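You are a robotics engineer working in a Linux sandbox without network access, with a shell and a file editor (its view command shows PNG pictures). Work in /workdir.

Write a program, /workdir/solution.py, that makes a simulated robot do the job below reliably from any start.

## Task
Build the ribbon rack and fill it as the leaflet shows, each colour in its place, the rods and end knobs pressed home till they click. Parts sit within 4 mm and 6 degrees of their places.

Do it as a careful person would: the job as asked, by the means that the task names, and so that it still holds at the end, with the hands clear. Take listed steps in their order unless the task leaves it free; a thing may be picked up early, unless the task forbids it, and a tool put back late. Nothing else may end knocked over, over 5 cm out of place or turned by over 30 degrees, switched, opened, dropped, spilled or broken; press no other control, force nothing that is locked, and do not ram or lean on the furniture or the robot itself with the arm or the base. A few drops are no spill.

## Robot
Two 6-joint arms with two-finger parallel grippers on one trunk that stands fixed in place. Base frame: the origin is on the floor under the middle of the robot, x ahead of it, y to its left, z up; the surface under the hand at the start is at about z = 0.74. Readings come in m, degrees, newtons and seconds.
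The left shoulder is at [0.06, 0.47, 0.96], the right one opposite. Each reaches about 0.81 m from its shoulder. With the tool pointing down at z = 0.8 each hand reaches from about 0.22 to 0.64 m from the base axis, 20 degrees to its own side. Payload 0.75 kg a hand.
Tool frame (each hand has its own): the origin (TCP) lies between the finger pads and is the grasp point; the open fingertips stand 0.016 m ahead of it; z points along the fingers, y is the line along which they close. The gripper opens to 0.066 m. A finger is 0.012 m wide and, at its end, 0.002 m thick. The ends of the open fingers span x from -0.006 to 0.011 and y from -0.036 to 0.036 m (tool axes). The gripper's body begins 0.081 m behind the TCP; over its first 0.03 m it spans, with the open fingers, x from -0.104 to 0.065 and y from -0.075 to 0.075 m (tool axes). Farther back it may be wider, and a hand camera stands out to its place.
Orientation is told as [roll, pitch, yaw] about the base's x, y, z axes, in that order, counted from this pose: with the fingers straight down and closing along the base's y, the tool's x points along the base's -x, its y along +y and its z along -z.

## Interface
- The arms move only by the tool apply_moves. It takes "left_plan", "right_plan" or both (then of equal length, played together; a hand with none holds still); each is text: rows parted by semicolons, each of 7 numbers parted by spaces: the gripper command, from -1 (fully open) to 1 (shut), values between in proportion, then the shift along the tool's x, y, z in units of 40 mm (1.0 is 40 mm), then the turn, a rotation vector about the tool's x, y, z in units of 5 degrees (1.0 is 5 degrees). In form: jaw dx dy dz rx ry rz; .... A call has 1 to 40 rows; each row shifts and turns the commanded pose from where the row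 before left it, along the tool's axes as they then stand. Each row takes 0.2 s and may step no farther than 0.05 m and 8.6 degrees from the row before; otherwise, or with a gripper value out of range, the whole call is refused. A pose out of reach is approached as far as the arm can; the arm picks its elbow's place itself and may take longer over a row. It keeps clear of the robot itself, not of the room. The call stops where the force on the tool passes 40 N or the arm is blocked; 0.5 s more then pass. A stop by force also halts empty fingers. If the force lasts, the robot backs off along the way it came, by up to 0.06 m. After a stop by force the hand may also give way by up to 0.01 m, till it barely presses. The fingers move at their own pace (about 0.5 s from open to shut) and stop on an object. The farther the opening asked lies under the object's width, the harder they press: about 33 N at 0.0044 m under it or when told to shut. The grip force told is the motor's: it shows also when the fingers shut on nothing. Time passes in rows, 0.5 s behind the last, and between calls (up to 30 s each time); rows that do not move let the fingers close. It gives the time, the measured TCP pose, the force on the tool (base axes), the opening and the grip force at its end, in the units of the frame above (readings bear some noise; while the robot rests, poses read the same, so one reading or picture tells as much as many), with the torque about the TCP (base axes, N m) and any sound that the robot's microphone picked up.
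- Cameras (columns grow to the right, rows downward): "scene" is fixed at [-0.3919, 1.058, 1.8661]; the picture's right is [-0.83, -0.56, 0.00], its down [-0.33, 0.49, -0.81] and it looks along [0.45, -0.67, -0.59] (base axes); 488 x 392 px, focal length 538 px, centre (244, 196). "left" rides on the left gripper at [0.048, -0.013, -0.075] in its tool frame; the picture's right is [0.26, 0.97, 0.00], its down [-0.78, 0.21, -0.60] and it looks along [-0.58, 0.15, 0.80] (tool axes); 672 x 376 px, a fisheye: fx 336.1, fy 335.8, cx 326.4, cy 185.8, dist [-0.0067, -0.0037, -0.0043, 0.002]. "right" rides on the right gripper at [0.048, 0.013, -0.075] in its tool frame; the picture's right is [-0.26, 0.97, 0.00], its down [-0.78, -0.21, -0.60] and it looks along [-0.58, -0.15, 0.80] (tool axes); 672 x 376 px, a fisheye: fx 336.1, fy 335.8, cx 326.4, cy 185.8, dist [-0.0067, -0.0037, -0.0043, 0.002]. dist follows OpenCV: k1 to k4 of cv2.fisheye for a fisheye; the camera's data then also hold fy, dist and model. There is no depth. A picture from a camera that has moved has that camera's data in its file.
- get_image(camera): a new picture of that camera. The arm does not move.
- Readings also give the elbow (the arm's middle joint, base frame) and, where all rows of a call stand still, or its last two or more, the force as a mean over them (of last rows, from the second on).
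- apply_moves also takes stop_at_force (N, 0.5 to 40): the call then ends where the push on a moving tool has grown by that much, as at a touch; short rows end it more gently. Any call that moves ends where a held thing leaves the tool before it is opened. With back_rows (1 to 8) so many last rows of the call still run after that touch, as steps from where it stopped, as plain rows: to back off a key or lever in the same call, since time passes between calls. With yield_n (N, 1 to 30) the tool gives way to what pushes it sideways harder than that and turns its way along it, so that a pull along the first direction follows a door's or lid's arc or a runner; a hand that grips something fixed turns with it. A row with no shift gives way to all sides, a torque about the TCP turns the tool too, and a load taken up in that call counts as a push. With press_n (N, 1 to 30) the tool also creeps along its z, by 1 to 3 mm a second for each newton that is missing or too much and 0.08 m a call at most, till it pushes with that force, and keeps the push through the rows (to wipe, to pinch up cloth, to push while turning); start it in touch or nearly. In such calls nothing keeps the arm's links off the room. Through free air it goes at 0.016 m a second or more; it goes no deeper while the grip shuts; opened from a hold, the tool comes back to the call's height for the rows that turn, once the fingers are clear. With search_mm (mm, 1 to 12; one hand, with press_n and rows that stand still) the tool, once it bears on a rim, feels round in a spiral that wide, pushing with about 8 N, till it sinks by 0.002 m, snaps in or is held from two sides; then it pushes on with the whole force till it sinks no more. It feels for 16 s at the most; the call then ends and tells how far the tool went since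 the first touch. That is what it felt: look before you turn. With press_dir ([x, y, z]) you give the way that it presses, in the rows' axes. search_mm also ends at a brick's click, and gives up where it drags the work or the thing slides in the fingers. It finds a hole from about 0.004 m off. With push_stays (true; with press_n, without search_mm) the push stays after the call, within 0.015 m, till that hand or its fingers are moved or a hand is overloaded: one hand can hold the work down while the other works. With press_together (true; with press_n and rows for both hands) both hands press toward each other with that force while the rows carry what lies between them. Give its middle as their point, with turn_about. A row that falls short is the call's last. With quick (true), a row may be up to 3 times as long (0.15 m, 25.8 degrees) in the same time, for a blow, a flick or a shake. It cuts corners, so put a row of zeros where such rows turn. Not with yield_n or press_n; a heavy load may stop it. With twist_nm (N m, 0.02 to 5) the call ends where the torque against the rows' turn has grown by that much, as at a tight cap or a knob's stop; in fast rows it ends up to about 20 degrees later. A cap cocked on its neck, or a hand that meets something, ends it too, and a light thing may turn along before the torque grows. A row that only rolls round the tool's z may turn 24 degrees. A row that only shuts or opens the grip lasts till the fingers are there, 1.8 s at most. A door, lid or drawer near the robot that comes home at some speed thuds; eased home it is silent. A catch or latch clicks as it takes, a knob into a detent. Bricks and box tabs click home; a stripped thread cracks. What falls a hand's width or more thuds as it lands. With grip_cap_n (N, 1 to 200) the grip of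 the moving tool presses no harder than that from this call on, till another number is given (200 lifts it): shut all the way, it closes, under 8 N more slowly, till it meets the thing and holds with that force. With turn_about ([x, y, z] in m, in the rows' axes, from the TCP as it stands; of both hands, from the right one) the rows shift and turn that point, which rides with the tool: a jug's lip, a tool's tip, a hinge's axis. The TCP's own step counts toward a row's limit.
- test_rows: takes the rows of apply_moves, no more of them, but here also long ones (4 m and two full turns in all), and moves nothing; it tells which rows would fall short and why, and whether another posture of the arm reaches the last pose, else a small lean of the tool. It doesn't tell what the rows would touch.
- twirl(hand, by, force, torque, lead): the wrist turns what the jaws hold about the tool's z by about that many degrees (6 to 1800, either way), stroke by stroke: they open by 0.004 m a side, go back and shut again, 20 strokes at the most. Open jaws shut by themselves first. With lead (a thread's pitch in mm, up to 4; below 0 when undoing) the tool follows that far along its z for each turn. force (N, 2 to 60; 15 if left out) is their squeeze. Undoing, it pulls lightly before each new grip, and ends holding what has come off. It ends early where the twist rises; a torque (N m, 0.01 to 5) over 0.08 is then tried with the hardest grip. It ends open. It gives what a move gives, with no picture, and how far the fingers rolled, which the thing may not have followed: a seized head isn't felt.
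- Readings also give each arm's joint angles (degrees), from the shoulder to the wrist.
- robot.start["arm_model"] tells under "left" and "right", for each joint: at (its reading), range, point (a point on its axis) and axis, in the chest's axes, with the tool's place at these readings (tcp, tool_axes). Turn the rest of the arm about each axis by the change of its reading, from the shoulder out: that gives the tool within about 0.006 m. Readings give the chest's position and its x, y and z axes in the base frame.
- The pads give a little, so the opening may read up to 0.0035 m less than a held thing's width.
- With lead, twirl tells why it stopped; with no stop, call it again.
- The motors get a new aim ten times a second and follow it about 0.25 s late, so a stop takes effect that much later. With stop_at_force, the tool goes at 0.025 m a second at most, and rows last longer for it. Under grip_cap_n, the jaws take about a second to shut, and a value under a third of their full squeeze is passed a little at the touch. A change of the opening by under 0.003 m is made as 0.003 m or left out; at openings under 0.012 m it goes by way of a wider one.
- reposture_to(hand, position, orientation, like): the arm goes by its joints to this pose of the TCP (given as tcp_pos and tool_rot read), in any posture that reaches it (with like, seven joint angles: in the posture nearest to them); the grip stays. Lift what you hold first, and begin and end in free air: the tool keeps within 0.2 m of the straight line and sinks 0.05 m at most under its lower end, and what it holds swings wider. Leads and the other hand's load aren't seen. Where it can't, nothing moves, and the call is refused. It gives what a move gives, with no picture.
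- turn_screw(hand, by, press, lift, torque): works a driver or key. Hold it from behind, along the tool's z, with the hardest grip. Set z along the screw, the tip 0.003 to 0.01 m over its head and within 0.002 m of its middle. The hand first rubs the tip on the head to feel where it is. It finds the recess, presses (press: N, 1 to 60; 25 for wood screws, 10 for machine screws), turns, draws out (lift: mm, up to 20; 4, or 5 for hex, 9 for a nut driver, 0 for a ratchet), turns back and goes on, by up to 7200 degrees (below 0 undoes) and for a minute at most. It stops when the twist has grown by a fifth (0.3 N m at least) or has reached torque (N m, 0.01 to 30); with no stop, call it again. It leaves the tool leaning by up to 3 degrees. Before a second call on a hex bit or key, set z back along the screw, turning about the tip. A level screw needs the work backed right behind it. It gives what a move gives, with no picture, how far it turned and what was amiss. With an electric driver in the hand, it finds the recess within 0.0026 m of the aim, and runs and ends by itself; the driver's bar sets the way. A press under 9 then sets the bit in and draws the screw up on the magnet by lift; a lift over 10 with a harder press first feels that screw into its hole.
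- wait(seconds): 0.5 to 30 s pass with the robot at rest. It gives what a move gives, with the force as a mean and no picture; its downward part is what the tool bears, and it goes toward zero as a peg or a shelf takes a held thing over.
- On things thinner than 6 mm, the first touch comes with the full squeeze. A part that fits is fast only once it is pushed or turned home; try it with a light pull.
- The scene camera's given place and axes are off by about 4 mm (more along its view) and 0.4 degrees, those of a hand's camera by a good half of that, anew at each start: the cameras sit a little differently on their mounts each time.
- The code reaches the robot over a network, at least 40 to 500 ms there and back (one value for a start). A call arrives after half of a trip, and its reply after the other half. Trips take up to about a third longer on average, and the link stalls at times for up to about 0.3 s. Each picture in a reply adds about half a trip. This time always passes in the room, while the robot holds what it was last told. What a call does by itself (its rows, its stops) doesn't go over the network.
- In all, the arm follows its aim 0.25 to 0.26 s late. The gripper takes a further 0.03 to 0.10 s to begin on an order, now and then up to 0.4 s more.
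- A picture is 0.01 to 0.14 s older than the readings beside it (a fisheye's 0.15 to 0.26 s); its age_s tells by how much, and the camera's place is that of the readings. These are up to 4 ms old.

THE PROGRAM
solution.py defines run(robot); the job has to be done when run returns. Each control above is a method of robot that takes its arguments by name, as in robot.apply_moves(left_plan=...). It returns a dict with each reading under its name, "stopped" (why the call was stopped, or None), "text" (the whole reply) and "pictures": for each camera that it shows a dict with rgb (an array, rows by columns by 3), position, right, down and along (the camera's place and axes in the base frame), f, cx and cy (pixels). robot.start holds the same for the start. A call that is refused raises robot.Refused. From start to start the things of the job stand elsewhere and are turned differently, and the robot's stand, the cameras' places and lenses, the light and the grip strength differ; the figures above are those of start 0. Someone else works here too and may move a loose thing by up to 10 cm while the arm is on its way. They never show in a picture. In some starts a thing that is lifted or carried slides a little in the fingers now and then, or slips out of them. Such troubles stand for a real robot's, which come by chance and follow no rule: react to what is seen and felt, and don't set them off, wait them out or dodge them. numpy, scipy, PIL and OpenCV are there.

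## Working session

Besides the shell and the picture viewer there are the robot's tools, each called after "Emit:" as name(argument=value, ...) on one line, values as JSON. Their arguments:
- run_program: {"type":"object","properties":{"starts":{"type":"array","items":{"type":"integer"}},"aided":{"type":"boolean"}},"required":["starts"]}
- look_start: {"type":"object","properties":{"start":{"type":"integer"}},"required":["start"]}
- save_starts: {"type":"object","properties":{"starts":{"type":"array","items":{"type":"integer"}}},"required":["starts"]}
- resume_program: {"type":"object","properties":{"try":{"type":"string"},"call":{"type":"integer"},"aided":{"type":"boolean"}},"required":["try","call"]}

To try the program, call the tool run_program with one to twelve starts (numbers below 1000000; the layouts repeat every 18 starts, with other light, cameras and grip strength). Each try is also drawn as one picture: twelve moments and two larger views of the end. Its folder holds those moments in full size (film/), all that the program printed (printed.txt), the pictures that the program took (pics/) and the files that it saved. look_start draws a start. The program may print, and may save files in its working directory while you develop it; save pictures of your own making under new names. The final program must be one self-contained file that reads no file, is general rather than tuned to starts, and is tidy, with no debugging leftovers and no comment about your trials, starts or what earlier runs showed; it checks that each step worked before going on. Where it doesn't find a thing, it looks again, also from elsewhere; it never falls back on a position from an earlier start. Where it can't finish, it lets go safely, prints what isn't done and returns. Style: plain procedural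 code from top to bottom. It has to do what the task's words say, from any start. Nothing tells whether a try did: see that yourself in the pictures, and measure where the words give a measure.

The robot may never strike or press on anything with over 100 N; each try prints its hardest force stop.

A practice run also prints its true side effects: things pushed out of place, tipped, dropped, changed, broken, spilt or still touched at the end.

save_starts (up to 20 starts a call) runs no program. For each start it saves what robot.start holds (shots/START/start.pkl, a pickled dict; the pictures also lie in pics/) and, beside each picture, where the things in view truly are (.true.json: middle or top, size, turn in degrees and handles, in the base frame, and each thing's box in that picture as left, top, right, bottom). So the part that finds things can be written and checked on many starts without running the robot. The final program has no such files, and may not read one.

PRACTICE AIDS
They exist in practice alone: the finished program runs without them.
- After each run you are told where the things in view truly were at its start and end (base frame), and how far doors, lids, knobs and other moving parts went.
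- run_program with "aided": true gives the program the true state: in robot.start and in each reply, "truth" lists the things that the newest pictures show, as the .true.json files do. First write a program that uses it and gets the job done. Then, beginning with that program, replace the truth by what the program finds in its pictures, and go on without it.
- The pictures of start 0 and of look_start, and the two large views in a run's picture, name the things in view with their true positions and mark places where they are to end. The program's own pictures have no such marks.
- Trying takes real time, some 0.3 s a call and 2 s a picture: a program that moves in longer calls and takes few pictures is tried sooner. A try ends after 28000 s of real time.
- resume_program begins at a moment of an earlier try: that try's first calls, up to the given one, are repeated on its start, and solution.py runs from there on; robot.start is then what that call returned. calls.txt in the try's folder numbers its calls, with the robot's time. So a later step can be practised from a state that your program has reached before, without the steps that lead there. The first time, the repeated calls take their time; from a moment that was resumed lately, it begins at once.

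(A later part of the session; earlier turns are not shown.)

```bash
cd /workdir/w; cat p5_move.py p2_shapes.py; cat harness.py off.py
```

```text
# ---------------------------------------------------------------- moving
# A joint rests short of its command: it sags under the arm's weight, and friction holds it within a band.
# A second filter follows the commanded pose, the sags and the bands, and the commands lead by that lag.

LAG = np.array([-2.6, -1.5, -1.0, -1.0, 0.15, 1.04, 0.43, 0.16, 0.21, 0.13])     # four sags a metre, six bands
LAG_SPREAD = np.array([0.35, 0.5, 2.0, 2.0, 0.03, 0.12, 0.07, 0.04, 0.04, 0.04])
AIM_NOISE = spread(0.55, 0.15)
STIFFNESS = np.array([2.8, 4.2, 4.0, 1.15, 2.7, 0.23])                           # N m a degree
OPEN = 66 * MM


class Trouble(Exception):
    """A step has not worked."""


def start_arms(robot):
    start_filter(robot.start)
    world.update(robot=robot, reply=robot.start)
    for hand, arm in arms.items():
        arm.update(opening=OPEN, ways=np.zeros(6), lag=LAG, weight=0, push=np.zeros(6), sighted=False,
                   lag_cov=np.diag(np.r_[np.zeros(6), LAG_SPREAD] ** 2))
        q = joints_for(hand, arm["read"])
        reset_aim(hand, links(hand, q + lag(hand, q, np.zeros(6)))[0], 0.7)


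def joint_twists(hand, q):
    """The tool's twist in the room for a degree of each joint."""
    _, points, axes = links(hand, q)
    return np.column_stack([np.cross(points, axes), axes]).T * DEG


def lag_slopes(hand, q, ways):
    T, points, axes = links(hand, q)
    lever = np.einsum("ij,ij->i", np.cross(Z, T[:3, 3] - T[:3, 2] * 0.1 - points), axes)
    return np.hstack([np.diag(lever)[:, 1:5], np.diag(ways * [1, 0.2 + 1.8 * lever[1], 1, 1, 1, 1])])


def lag(hand, q, ways):
    """By how many degrees the commands lie ahead of the joints."""
    arm = arms[hand]
    T = links(hand, q)[0]
    force = arm["push"][:3] + Z * arm["weight"]
    wrench = np.r_[force, np.cross(T[:3, 3], force) + arm["push"][3:]]
    return lag_slopes(hand, q, ways) @ arm["lag"] + wrench @ joint_twists(hand, q) / DEG / STIFFNESS


def push_with(hand, force=(0, 0, 0), point=(0, 0, 0), torque=(0, 0, 0)):
    """From now on the commands lead by as much as a hand needs for a force at a point of the room and a torque."""
    arms[hand]["push"] = np.r_[force, np.cross(point - where(hand)[:3, 3], force) + torque]


def reset_aim(hand, T, share):
    """Takes T for the commanded pose, give or take a share of the bands and sags."""
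    arm = arms[hand]
    q = joints_for(hand, T)
    A = joint_twists(hand, q) * share * (arm["lag"][4:] + 0.4)
    arm.update(aim=T, lag_cov=block_diag(A @ A.T, arm["lag_cov"][6:, 6:]))


def learn_lag(hand, before):
    """Corrects the lags by the joints that have clearly moved the way they were led."""
    arm = arms[hand]
    q = joints_for(hand, arm["read"])
    ahead = joints_for(hand, arm["aim"]) - q - lag(hand, q, np.zeros(6))
    beyond = abs(ahead) > lag(hand, q, np.ones(6)) - lag(hand, q, np.zeros(6)) + 0.2
    led = (arm["ways"] != 0) & ((abs(q - before) > 0.4) | arm["far"])
    arm["ways"], led = np.where(beyond & ~led, np.sign(ahead), arm["ways"]), led | beyond
    if not led.any():
        return
    to_joints = np.linalg.inv(joint_twists(hand, q))
    A = np.hstack([-to_joints, lag_slopes(hand, q, arm["ways"])])[led]
    noise = to_joints @ adjoint(arm["read"])
    noise = (noise @ AIM_NOISE @ noise.T + np.eye(6) * 0.06 ** 2)[np.ix_(led, led)]
    cov = arm["lag_cov"] + np.diag(np.r_[np.zeros(6), LAG_SPREAD * 0.06] ** 2)
    A0 = adjoint(arm["read"])
    cov[:6, :6] += A0 @ spread(0.1, 0.02) @ A0.T
    miss = (joints_for(hand, arm["aim"]) - q - lag(hand, q, arm["ways"]))[led]
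    if miss @ np.linalg.solve(A @ cov @ A.T + noise, miss) > 30:
        cov[:6, :6] += A0 @ spread(2, 0.4) @ A0.T
    gain = cov @ A.T @ np.linalg.inv(A @ cov @ A.T + noise)
    change = gain @ miss
    arm.update(aim=from_twist(change[:6]) @ arm["aim"], lag=arm["lag"] + change[6:], lag_cov=cov - gain @ A @ cov)


def reading_for(hand, T):
    """What the readings say when the tool is truly at T."""
    distance, angle = apart(where(hand), T)
    T = T @ from_twist(-to_twist(things[hand]["pose"]) * np.exp(-(distance + angle * 0.003) / 0.06))
    read = T
    for _ in range(3):
        read = read @ inverse(true_tool(hand, read)[0]) @ T
    return read


def line(A, B, step=30, twist=5):
    """Poses on the straight way from A to B, one for each row; step in mm, twist in degrees."""
    distance, angle = apart(A, B)
    count = int(max(distance / (step * MM), angle / twist)) + 1
    return [blend(A, B, (k + 1) / count) for k in range(count)]


def sweep(hand, A, B):
    """Poses on the way from A to B by the joints."""
    a, b = joints_for(hand, A), joints_for(hand, B)
    poses = [links(hand, a + (b - a) * part)[0] for part in np.linspace(0, 1, 7)]
    distance, angle = np.sum([apart(P, Q) for P, Q in zip(poses, poses[1:])], axis=0)
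    count = int(max(distance / 0.04, angle / 7.5)) + 1
    return [links(hand, a + (b - a) * (k + 1) / count)[0] for k in range(count - 1)] + [B]


def rows_for(hand, path, opening):
    """The rows that take the tool along a path of true poses."""
    arm, rows = arms[hand], []
    reached, ways, run = joints_for(hand, arm["read"]), np.zeros(6), np.zeros(6)
    for T in path:
        q = joints_for(hand, reading_for(hand, T))
        step = np.where(abs(q - reached) > 0.05, q - reached, 0)
        run = np.where(step * run < 0, step, run + step)
        ways, reached = np.sign(run), reached + step
        for aim in line(arm["aim"], links(hand, q + lag(hand, q, ways))[0], 49, 8.4):
            rows.append(np.r_[1 - 2 * opening / OPEN, to_twist(inverse(arm["aim"]) @ aim) / np.repeat([0.04, 5 * DEG], 3)])
            arm["aim"] = aim
    arm.update(ways=np.where(abs(run) > 0.5, ways, 0), far=abs(run) > 2)
    return rows


def held_by(hand):
    return next((name for name, thing in things.items() if thing["parent"] == hand and not name.startswith(hand)), None)


def listen(reply):
    sounds = " ".join(line for line in reply["text"].split("\n") if line.startswith("heard"))
    world["clicked"] = world.get("clicked") or "snap" in sounds or "click" in sounds
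    return reply


def take_reply(reply):
    world["reply"] = listen(reply)
    for hand in HANDS:
        note_pose(hand, read_pose(reply, hand))
        note_gap(hand, reply[hand + "_finger_gap"])


def drive(paths, openings=None, rest=2, free=True, **options):
    """Takes the hands along their paths of true poses. free: they are not meant to touch anything."""
    plans, before = {}, {hand: joints_for(hand, arms[hand]["read"]) for hand in paths}
    for hand, path in paths.items():
        arms[hand]["opening"] = (openings or {}).get(hand, arms[hand]["opening"])
        plans[hand] = rows_for(hand, path, arms[hand]["opening"])
    count = max(len(rows) for rows in plans.values()) + rest
    for hand, rows in plans.items():
        rows += [np.r_[1 - 2 * arms[hand]["opening"] / OPEN, np.zeros(6)]] * (count - len(rows))
    for first in range(0, count, 40):
        texts = {hand + "_plan": "; ".join(" ".join(f"{value:.6f}" for value in row) for row in rows[first:first + 40])
                 for hand, rows in plans.items()}
        take_reply(world["robot"].apply_moves(**texts, **options))
        stopped = world["reply"]["stopped"]
        for hand in HANDS:
            if stopped:
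                reset_aim(hand, arms[hand]["read"], 0.7)
            elif any(key.startswith(hand + " hand out of reach") for key in world["reply"]):
                reset_aim(hand, arms[hand]["aim"], 6)
            name = held_by(hand)
            if name and arms[hand]["gap"] < 5 * MM:
                things[name].update(parent=None, pose=where(name), lost=True)
                arms[hand]["weight"] = 0
                raise Trouble(f"the {name} has slipped from the fingers")
        if stopped:
            raise Trouble(f"a move was stopped: {stopped}")
    for hand in paths:
        if free:
            learn_lag(hand, before[hand])


def move(hand, T, step=30, **options):
    drive({hand: line(where(hand), T, step, min(5, step / 2))}, **options)


def grip(hand, opening, rest=3):
    drive({hand: []}, {hand: opening}, rest)


def snap(hand):
    view = make_view(hand, listen(world["robot"].get_image(camera=hand))["pictures"][hand])
    if not arms[hand]["sighted"]:
        arms[hand]["sighted"] = find_eye(view) > 0.9
    return view


def look(hand, sought=()):
    view = snap(hand)
    follow(view, sought)
    return view


def tool_pose(p, yaw=0, pitch=0):
    """A pose with the fingers down, then swung forward by pitch and turned by yaw."""
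    return pose(turn(Z, yaw) @ turn(Y, -pitch) @ DOWN, p)


# ---------------------------------------------------------------- shapes (given in mm)
# The rack's frame lies in the middle of the base's top: x along the slot toward the upright's tall end,
# y along the rods toward the upright. Every part has these axes when it is in its place.

OUTLINE, CREASE, HOLLOW = 0, 1, 2      # an edge shows only against the background, always, or as a dark hole's rim
FAINT = 3                              # an outline in front of something of the same colour


def edge_points(points, along, face_a, face_b, kind, spacing):
    count = len(points)
    index = np.arange(count) - count // 2
    rank = np.where(index == 0, 16, np.minimum(index & -index, 16))
    columns = [points * MM] + [np.broadcast_to(v, (count, 3)) for v in (along, face_a, face_b)]
    return np.column_stack(columns + [np.full(count, kind), rank * spacing * MM])


def straight_edge(a, b, face_a, face_b, kind, margin=2.0):
    length = np.linalg.norm(np.subtract(b, a))
    steps = np.arange(margin, length - margin + 0.01, 1.5)
    steps += (length - margin - steps[-1]) / 2
    along = unit(np.subtract(b, a))
    return edge_points(a + steps[:, None] * along, along, face_a, face_b, kind, 1.5)


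def round_edge(centre, face, radius, kind):
    count = 16 if radius < 6 else 32 if radius < 15 else 96
    angles = np.arange(count)[:, None] * 2 * np.pi / count
    across = unit(np.cross(face, [0.3, 0.5, 0.8]))
    out = across * np.cos(angles) + np.cross(face, across) * np.sin(angles)
    wall = -out if kind == HOLLOW else out
    return edge_points(centre + radius * out, np.cross(face, out), face, wall, kind, 2 * np.pi * radius / count)


def prism(outline, axis, low, high, kinds=(OUTLINE, CREASE, OUTLINE), margin=2.0):
    """A convex outline drawn out along an axis. kinds: those of the low, high and side edges, or None."""
    outline = np.array(outline, float)
    runs = np.roll(outline, -1, 0) - outline
    normals = np.insert([unit([v, -u]) for u, v in runs], axis, 0, axis=1)
    up = np.eye(3)[axis]
    lows, highs = np.insert(outline, axis, low, axis=1), np.insert(outline, axis, high, axis=1)
    edges = []
    for i, normal in enumerate(normals):
        j = (i + 1) % len(normals)
        for kind, a, b, face in zip(kinds, (lows[i], highs[i], lows[j]), (lows[j], highs[j], highs[j]),
                                    (-up, up, normals[j])):
            if kind is not None:
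                edges.append(straight_edge(a, b, normal, face, kind, margin))
    corners = np.vstack([lows, highs]) * MM
    planes = np.vstack([normals, -up, up])
    return {"corners": corners, "planes": planes, "offsets": (corners @ planes.T).max(0), "edges": edges}


def block(xs, ys, zs, kinds=(None, None, None), margin=2.0):
    return prism([(xs[0], ys[0]), (xs[1], ys[0]), (xs[1], ys[1]), (xs[0], ys[1])], 2, *zs, kinds, margin)


def drum(centre, axis, low, high, radius, rims=(None, None), sides=True):
    """A cylinder. rims: the kinds of its low and high rims, or None."""
    centre = np.array(centre, float)
    ends = [centre + axis * low, centre + axis * high]
    edges = [round_edge(end, face, radius, kind) for end, face, kind in zip(ends, (-axis, axis), rims)
             if kind is not None]
    corners = np.vstack([round_edge(end, axis, radius, CREASE)[::1 if radius < 6 else 2 if radius < 15 else 4, :3]
                         for end in ends])
    return {"corners": corners, "start": ends[0] * MM, "axis": axis, "length": (high - low) * MM,
            "radius": radius * MM, "sides": sides, "edges": edges}


def hull(corners):
    """The convex body round some corners."""
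    corners = np.array(corners, float) * MM
    planes = np.unique(ConvexHull(corners).equations.round(6), axis=0)
    return {"corners": corners, "planes": planes[:, :3], "offsets": -planes[:, 3], "edges": []}


def shape(colour, solids, marks=(), rounding=0):
    for solid in solids:
        solid["centre"] = (solid["corners"].min(0) + solid["corners"].max(0)) / 2
        solid["reach"] = np.linalg.norm(solid["corners"] - solid["centre"], axis=1).max() * 1.02
    edges = [e for solid in solids for e in solid["edges"]] + list(marks)
    return {"colour": colour, "solids": solids, "edges": np.vstack(edges + [np.zeros((0, 14))]), "rounding": rounding * MM}


SLOT_X, SLOT_Y, SLOT_SIZE = 14.3, 74.7, (60.15, 9.1)
BASE_SIZE = (120, 110, 28)
BAR_X, BAR_Y, BAR_LEGS = -105.4, -10.0, 50.0
BAR_SHOULDER, BAR_FOOT = 22.0, 34.0
UPRIGHT_HALF, TENON = 8.9, 22.3
ROD_HOLES = [(-72.3, 42.0), (0.0, 77.0), (72.3, 112.0)]
ROD_ENDS = [111.4, 92.9, 74.4]
PEG, COLLAR, TIP = 11.4, 7.9, 10.0
SPOOL_WIDTH, SPOOL_RADIUS = 18.0, 28.0
KNOB_HALF, KNOB_RADIUS = 9.0, 12.6


def base_shape():
    x, y, height = BASE_SIZE
    corners = [np.array([SLOT_X + i * SLOT_SIZE[0], SLOT_Y + j * SLOT_SIZE[1], 0])
               for i, j in ((-1, -1), (1, -1), (1, 1), (-1, 1))]
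    marks = [straight_edge(corners[i], corners[(i + 1) % 4], Z, wall, HOLLOW) for i, wall in enumerate((Y, -X, -Y, X))]
    marks += [round_edge([BAR_X, BAR_Y + s * BAR_LEGS, 0], Z, 3.25, HOLLOW) for s in (-1, 1)]
    return shape("beech", [block((-x, x), (-y, y), (-height, 0), (OUTLINE, CREASE, None), 6)], marks)


def upright_shape():
    plate = prism([(-100, 0), (100, 0), (100, 141.6), (51, 141.6), (-100, 69.7)], 1, -UPRIGHT_HALF, UPRIGHT_HALF,
                  (CREASE, CREASE, OUTLINE))
    plate["edges"] = [rows[(rows[:, 2] > 0) | (abs(rows[:, 0]) > 61 * MM)] for rows in plate["edges"]]
    tenon = block((-60, 60), (-UPRIGHT_HALF, UPRIGHT_HALF), (-TENON, 0), (OUTLINE, None, OUTLINE))
    holes = [round_edge([x, -UPRIGHT_HALF, z], -Y, 5.1, HOLLOW) for x, z in ROD_HOLES]
    return shape("walnut", [plate, tenon], holes)


def rod_shape(end):
    return shape("beech", [drum((0, 0, 0), Y, 0, PEG, 4.75, (None, OUTLINE)),
                           drum((0, 0, 0), Y, -COLLAR, 0, 10.2, (CREASE, CREASE)),
                           drum((0, 0, 0), Y, TIP - end, -COLLAR, 5.85, (OUTLINE, None)),
                           drum((0, 0, 0), Y, -end, TIP - end, 3.65, (CREASE, None))])


def knob_shape():
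    return shape("walnut", [drum((0, 0, 0), Y, -KNOB_HALF, KNOB_HALF, KNOB_RADIUS, (OUTLINE, OUTLINE))],
                 [round_edge([0, KNOB_HALF, 0], Y, 4.05, HOLLOW)], 1.3)


def spool_shape(colour):
    half = SPOOL_WIDTH / 2
    return shape(colour, [drum((0, 0, 0), Y, -half, half, SPOOL_RADIUS, (CREASE, CREASE), False)],
                 [round_edge([0, s * half, 0], s * Y, 7.7, HOLLOW) for s in (-1, 1)])


def bar_shape():
    beam = block((-7, 7), (-64, 64), (-6, 6), (OUTLINE, OUTLINE, OUTLINE), 3)
    legs = [drum((0, s * BAR_LEGS, 0), Z, -BAR_SHOULDER, -6, 5.75, (OUTLINE, None)) for s in (-1, 1)]
    pegs = [drum((0, s * BAR_LEGS, 0), Z, 1 - BAR_FOOT, -BAR_SHOULDER, 3.0, (OUTLINE, None)) for s in (-1, 1)]
    return shape("walnut", [beam] + legs + pegs, rounding=1.7)


ROD_HOMES = [(120.1 - 52.1 * k, -66.4, 22) for k in range(3)]
KNOB_HOMES = [(-45.3, -75.6 - 55.1 * k, 19.4) for k in range(3)]
BAR_HOME = (-112.3, -121.3, 41.7)


def mat_shape():
    cradles = [block((x - 10.5, x + 10.5), (y - s - 3.5, y - s + 3.5), (6, 20))
               for (x, y, _), end in zip(ROD_HOMES, ROD_ENDS) for s in (17, end - 19)]
    cradles += [block((x - 14, x + 14), (y - 7, y + 7), (6, 10)) for x, y, _ in KNOB_HOMES]
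    return shape("felt", [block((-150, 150), (-221.5, 28.5), (0, 6), (None, OUTLINE, None), 4),
                          block((-56, 56), (-16, 16), (6, 24.5)), block((-127, -99), (-184, -58), (6, 18.5))] + cradles)


def tray_shape():
    rails = [block((x + s * 23 - 3.5, x + s * 23 + 3.5), (-112, 112), (6, 13)) for x in (-98, 0, 98) for s in (-1, 1)]
    return shape("plywood", [block((-150, 150), (-120, 120), (0, 6), (OUTLINE, OUTLINE, None), 4)] + rails)


def stand_shape():
    """The room that the leaflet's stand takes, from the middle between the mat and the tray."""
    return shape(None, [hull([(x, y, z) for x, z in ((165, 0), (400, 0), (400, 330), (350, 330)) for y in (-250, 250)])])


def slab_shape():
    """The slab on which the robot's arms stand."""
    return shape(None, [block((-250, 185), (-600, 600), (770, 831))])


FINGER_OUTLINE = [[(9.5, 0, 15.7), (-1.4, 0, 15.7), (-11.7, 2.9, -12), (-23.3, 6.1, -45)],
                  [(8.4, 2.4, 15.5), (13.1, 12.5, -8), (18.6, 24.1, -35)]]
FINGER_BODY = [[(9.5, 0, 15.7), (-1.4, 0, 15.7), (8.4, 2.4, 15.7), (-1, 2.4, 15.7), (13.1, 12.5, -8), (-10, 12.5, -8),
                (19.5, 25, -37), (-21, 25, -37), (19.5, 5, -37), (-21, 5, -37)],
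               [(x, y, z) for x, z in ((19.5, -37), (26.5, -43), (28, -52), (22, -85), (-25, -85), (-31, -50),
                                       (-21, -37)) for y in (5.5, 28)]]


def finger_shape(side, outlined):
    """A finger with its inner face at y = 0; outlined: with the edges that the hand's own camera sees."""
    mirror = np.array([1, side, 1])
    marks = []
    for line in FINGER_OUTLINE if outlined else []:
        line = np.array(line) * mirror
        for a, b in zip(line, line[1:]):
            out = np.cross(b - a, a - [48, 0, -75])
            out = unit(out) * np.sign(out @ (a - mirror * [5, 6, -10]))
            marks.append(straight_edge(a, b, out, out, CREASE))
    return shape("finger", [hull(np.array(corners) * mirror) for corners in FINGER_BODY], marks)


def hand_shape():
    return shape("finger", [block((-40, 30), (-75, 75), (-125, -81)), block((-110, -30), (-24, 24), (-135, -81)),
                            block((25, 65), (-25, 25), (-100, -72)), drum((0, 0, 0), Z, -230, -125, 36, sides=False)])


# ---------------------------------------------------------------- dev harness
import pickle, time, traceback, base64, zlib
np.set_printoptions(precision=2, suppress=True, linewidth=200)
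LOG, TXT = [], open('log.txt', 'w')
def log(*a): print(*a, file=TXT, flush=True)
def tw(T): return to_twist(T) * np.r_[[1e3] * 3, [1 / DEG] * 3]
def wtw(A, B):
    "B relative to A, in room axes"
    return np.r_[(B[:3, 3] - A[:3, 3]) * 1e3, rotation_vector(B[:3, :3] @ A[:3, :3].T) / DEG]
def sup(view): return ' '.join(f"{n.replace('finger','f').replace('spool ','s').replace(' ','').replace('left','').replace('right','')}:{c:.0f}/{s:.2f}" for n,m in view['marks'].items() for c,s in [support(m)] if 'finger' not in n or s<0.85)
def dump():
    return pickle.dumps(({n: {k: v for k, v in t.items() if k != 'shape'} | {'colour': t['shape'] and t['shape']['colour']} for n, t in things.items()}, arms, {k: v for k, v in world.items() if k not in ('robot', 'reply')}))
def undump(b):
    T, A, W = pickle.loads(b)
    new = np.concatenate([np.r_[things[n]['at']] for n in T] + [np.r_[arms[h]['at']] for h in A]); old = np.concatenate([np.r_[t.pop('at')] for t in list(T.values()) + list(A.values())])
    C = np.zeros_like(world['cov']); C[np.ix_(new, new)] = W['cov'][np.ix_(old, old)]; W['cov'] = C
    for n, t in T.items():
        c = t.pop('colour'); things[n].update(t)
        if c: things[n]['shape']['colour'] = c
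    for h in A: arms[h].update(A[h])
    world.update(W)
class Rec:
    def __init__(s, robot): s.robot = robot; s.start = robot.start; s.Refused = robot.Refused; s.n = CALL0; s.p = 0
    def __getattr__(s, name):
        def f(**kw):
            r = getattr(s.robot, name)(**kw); s.n += 1
            if name == 'get_image':
                p = dict(r['pictures'][kw['camera']]); cv2.imwrite(f'v{s.n:04d}.png', p.pop('rgb')[:, :, ::-1])
                LOG.append(dict(n=s.n, name=name, hand=kw['camera'], picture=p, truth=r.get('truth')))
            else:
                LOG.append(dict(n=s.n, name=name, kw=kw, reply={k: v for k, v in r.items() if k != 'pictures'}, aim={h: arms[h]['aim'] for h in HANDS}, ways={h: arms[h]['ways'] for h in HANDS}))
                snd = [l for l in r['text'].split('\n') if 'sound' in l.lower() or 'hear' in l.lower()]
                if snd or r['stopped']: log('  #%d' % s.n, 'STOP' if r['stopped'] else '', r['stopped'] or '', *snd)
            return r
        return f
CALL0 = 0
_make_view, _follow, _drive, _try_poses = make_view, follow, drive, try_poses
def make_view(hand, picture):
    v = _make_view(hand, picture); v['log'] = LOG[-1]; v['log']['state'] = zlib.compress(dump(), 1) if KEEP else None; return v
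KEEP = True
def follow(view, names):
    _follow(view, names); view['log']['marks'] = view['marks']; view['log']['names'] = list(names); log('  #%d' % view['log']['n'], view['hand'][0], 'see', sup(view))
def try_poses(view, name, candidates, cov):
    r = _try_poses(view, name, candidates, cov); view['log']['marks'] = view['marks']; log('  #%d' % view['log']['n'], view['hand'][0], 'see try', name, len(candidates), tw(where(name)).round(), sup(view)); return r
def drive(paths, *a, **k):
    _drive(paths, *a, **k); r = world['reply']
    for h, p in paths.items():
        log('  #%d' % world['robot'].n, h[0], 't%.0f' % r['clock'], 'n%d' % len(p), 'at', (where(h)[:3, 3] * 1e3).round(0), 'err', wtw(p[-1], where(h)).round(1) if p else '', 'F', r[h + '_wrist_force'], 'gap %.1f' % (r[h + '_finger_gap'] * 1e3), 'g', r[h + '_grip_force'])
def mark(tag):
    n = world['robot'].n; log('==', tag, 'call', n); open(f'state{n}.pkl', 'wb').write(dump())
def run(robot):
    t = time.time(); robot = Rec(robot)
    try:
        start_arms(robot); add_parts()
        if STATE: undump(zlib.decompress(base64.b64decode(STATE))); take_reply(robot.start)
        main()
    except Exception:
        log(traceback.format_exc()); print(traceback.format_exc()[-600:])
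    finally:
        mark('end'); pickle.dump(LOG, open('log.pkl', 'wb')); print('calls', robot.n, 'real %.0f' % (time.time() - t))
import sys,pickle,time,os; os.environ['OPENBLAS_NUM_THREADS']='1'; sys.path.insert(0,'/workdir/w')
from mont import mont
import glob
exec(compile(''.join(open(f).read() for f in sorted(glob.glob('/workdir/w/p[1-9]_*.py'))),'core','exec'))
np.set_printoptions(precision=2,suppress=True,linewidth=170)
def overlay(view,sc=2,text=''):
    im=cv2.resize(np.clip(view['image'][:,:,::-1],0,255).astype(np.uint8),None,fx=sc,fy=sc,interpolation=cv2.INTER_CUBIC)
    for m in view['marks'].values():
        for u0,u1,k,g in m:
            cv2.circle(im,(int((u0+.5)*sc*8-4),int((u1+.5)*sc*8-4)),9,((0,255,0) if k!=1 else (255,255,0)) if g else ((0,0,255) if k!=1 else (255,0,255)),-1,cv2.LINE_AA,3)
    im=cv2.rotate(im,cv2.ROTATE_180); cv2.putText(im,text,(5,18),0,0.6,(0,255,255),1); return im
def sup(view): return ' '.join(f"{n.replace('finger','f').replace('spool ','s').replace(' ','')}:{c:.0f}/{s:.2f}" for n,m in view['marks'].items() for c,s in [support(m)])
class Geo:
    """collects edge residuals and solves for offsets of faces"""
    def __init__(s): s.rows=[]; s.cols={}
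    def add(s,v,width=6):
        names=[n for n in v['marks'] if seen(v,n)]
        if not names: return
        e=visible_edges(v,names); eye=v['hand']+' eye'
        off,sc=edge_candidates(v,e,names,np.full(len(e['kind']),float(width)))
        sl=edge_slopes(v,e,[on(eye,n) for n in names])[1][:,:3]*MM
        for i in range(len(sc)):
            n=names[e['thing'][i]]
            if 'finger' in n or sc[i,0]<0.3 or sc[i,1]>0.7*sc[i,0]: continue
            E=things[n]['shape']['edges']; p=e['local'][i]; d=np.linalg.norm(E[:,:3]-p,axis=1); k=d.argmin(); p=p/MM; kind=n.split()[0]; row={}
            def radial():
                if kind=='bar': c=np.array([0,np.sign(p[1])*50,p[2]])
                elif kind=='upright': c=min([np.array([x,p[1],z]) for x,z in ROD_HOLES],key=lambda c:np.linalg.norm(c-p))
                elif kind=='base': c=np.array([BAR_X,BAR_Y+np.sign(p[1]-BAR_Y)*BAR_LEGS,0])
                else: c=np.array([0,p[1],0])
                return c,unit(p-c),np.linalg.norm(p-c)
            if d[k]<1e-7: faces=[E[k,6:9],E[k,9:12]]
            else: faces=[None]
            for j,f in enumerate(faces):
                c,u,r=radial()
                if f is None or (j==1 and abs(abs(f@u)-1)<1e-4 and r<30 and (kind in('rod','knob','spool') or r<6)):
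                    row[kind,'r',round(r,1)]=sl[i]@u
                    if kind in('upright','base'):
                        for a in ((0,2) if kind=='upright' else (0,1)): row[kind,'hole%.0f,%.0f'%(c[0],c[1]),'xyz'[a]]=sl[i][a]
                else:
                    g=f*np.sign(f[abs(f).argmax()]); row[kind,str(g.round(1)+0),round(g@p,1)]=sl[i]@g
            s.rows.append((row,off[i,0]))
    def solve(s,only=None):
        keys=sorted({k for r,_ in s.rows for k in r},key=str); ix={k:i for i,k in enumerate(keys)}
        A=np.zeros((len(s.rows),len(keys))); b=np.array([o for _,o in s.rows])
        for i,(r,_) in enumerate(s.rows):
            for k,x in r.items(): A[i,ix[k]]=x
        x=np.zeros(len(keys))
        for c in (5,3,2,1,.6,.6):
            w=1/(1+((b-A@x)/c)**2)**2; H=A.T@(A*w[:,None])+np.eye(len(keys))*0.3; x=np.linalg.solve(H,A.T@(w*b))
        sd=np.sqrt(np.diag(np.linalg.inv(H))); last=None
        for k,d,e in zip(keys,x,sd):
            if e<0.6 and (not only or k[0] in only):
                if k[0]!=last: print('\n'+k[0],end=': '); last=k[0]
                print(k[1],k[2],'%+.2f'%d,end=' | ')
        print()
import zlib,types
def undump(b):
    T, A, W = pickle.loads(b)
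    new = np.concatenate([np.r_[things[n]['at']] for n in T] + [np.r_[arms[h]['at']] for h in A]); old = np.concatenate([np.r_[t.pop('at')] for t in list(T.values()) + list(A.values())])
    C = np.zeros_like(world['cov']); C[np.ix_(new, new)] = W['cov'][np.ix_(old, old)]; W['cov'] = C
    for n, t in T.items():
        c = t.pop('colour'); things[n].update(t)
        if c and things[n]['shape']: things[n]['shape']['colour'] = c
    for h in A: arms[h].update(A[h])
    world.update(W)
def log(*a): print(*a)
def mark(t): pass
def state(rn,n):
    run=glob.glob(f'/workdir/runs/{rn}*')[0]
    start_filter(pickle.load(open('/workdir/shots/7/start.pkl','rb'))); add_parts(); undump(open(f'{run}/state{n}.pkl','rb').read()); list_places()
_logs={}
def runlog(rn):
    run=glob.glob(f'/workdir/runs/{rn}*')[0]
    if run not in _logs: _logs[run]={e['n']:e for e in pickle.load(open(run+'/log.pkl','rb'))}
    return run,_logs[run]
def load(rn,n):
    "the filter as it was at picture n of a run, and the view"
    run,L=runlog(rn); e=L[n]
    start_filter(pickle.load(open('/workdir/shots/7/start.pkl','rb'))); add_parts(); undump(zlib.decompress(e['state']))
    p=dict(e['picture']); p['rgb']=cv2.imread(f'{run}/v{n:04d}.png')[:,:,::-1]
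    return make_view(e['hand'],p)
def tw(T): return to_twist(T) * np.r_[[1e3] * 3, [1 / DEG] * 3]
```

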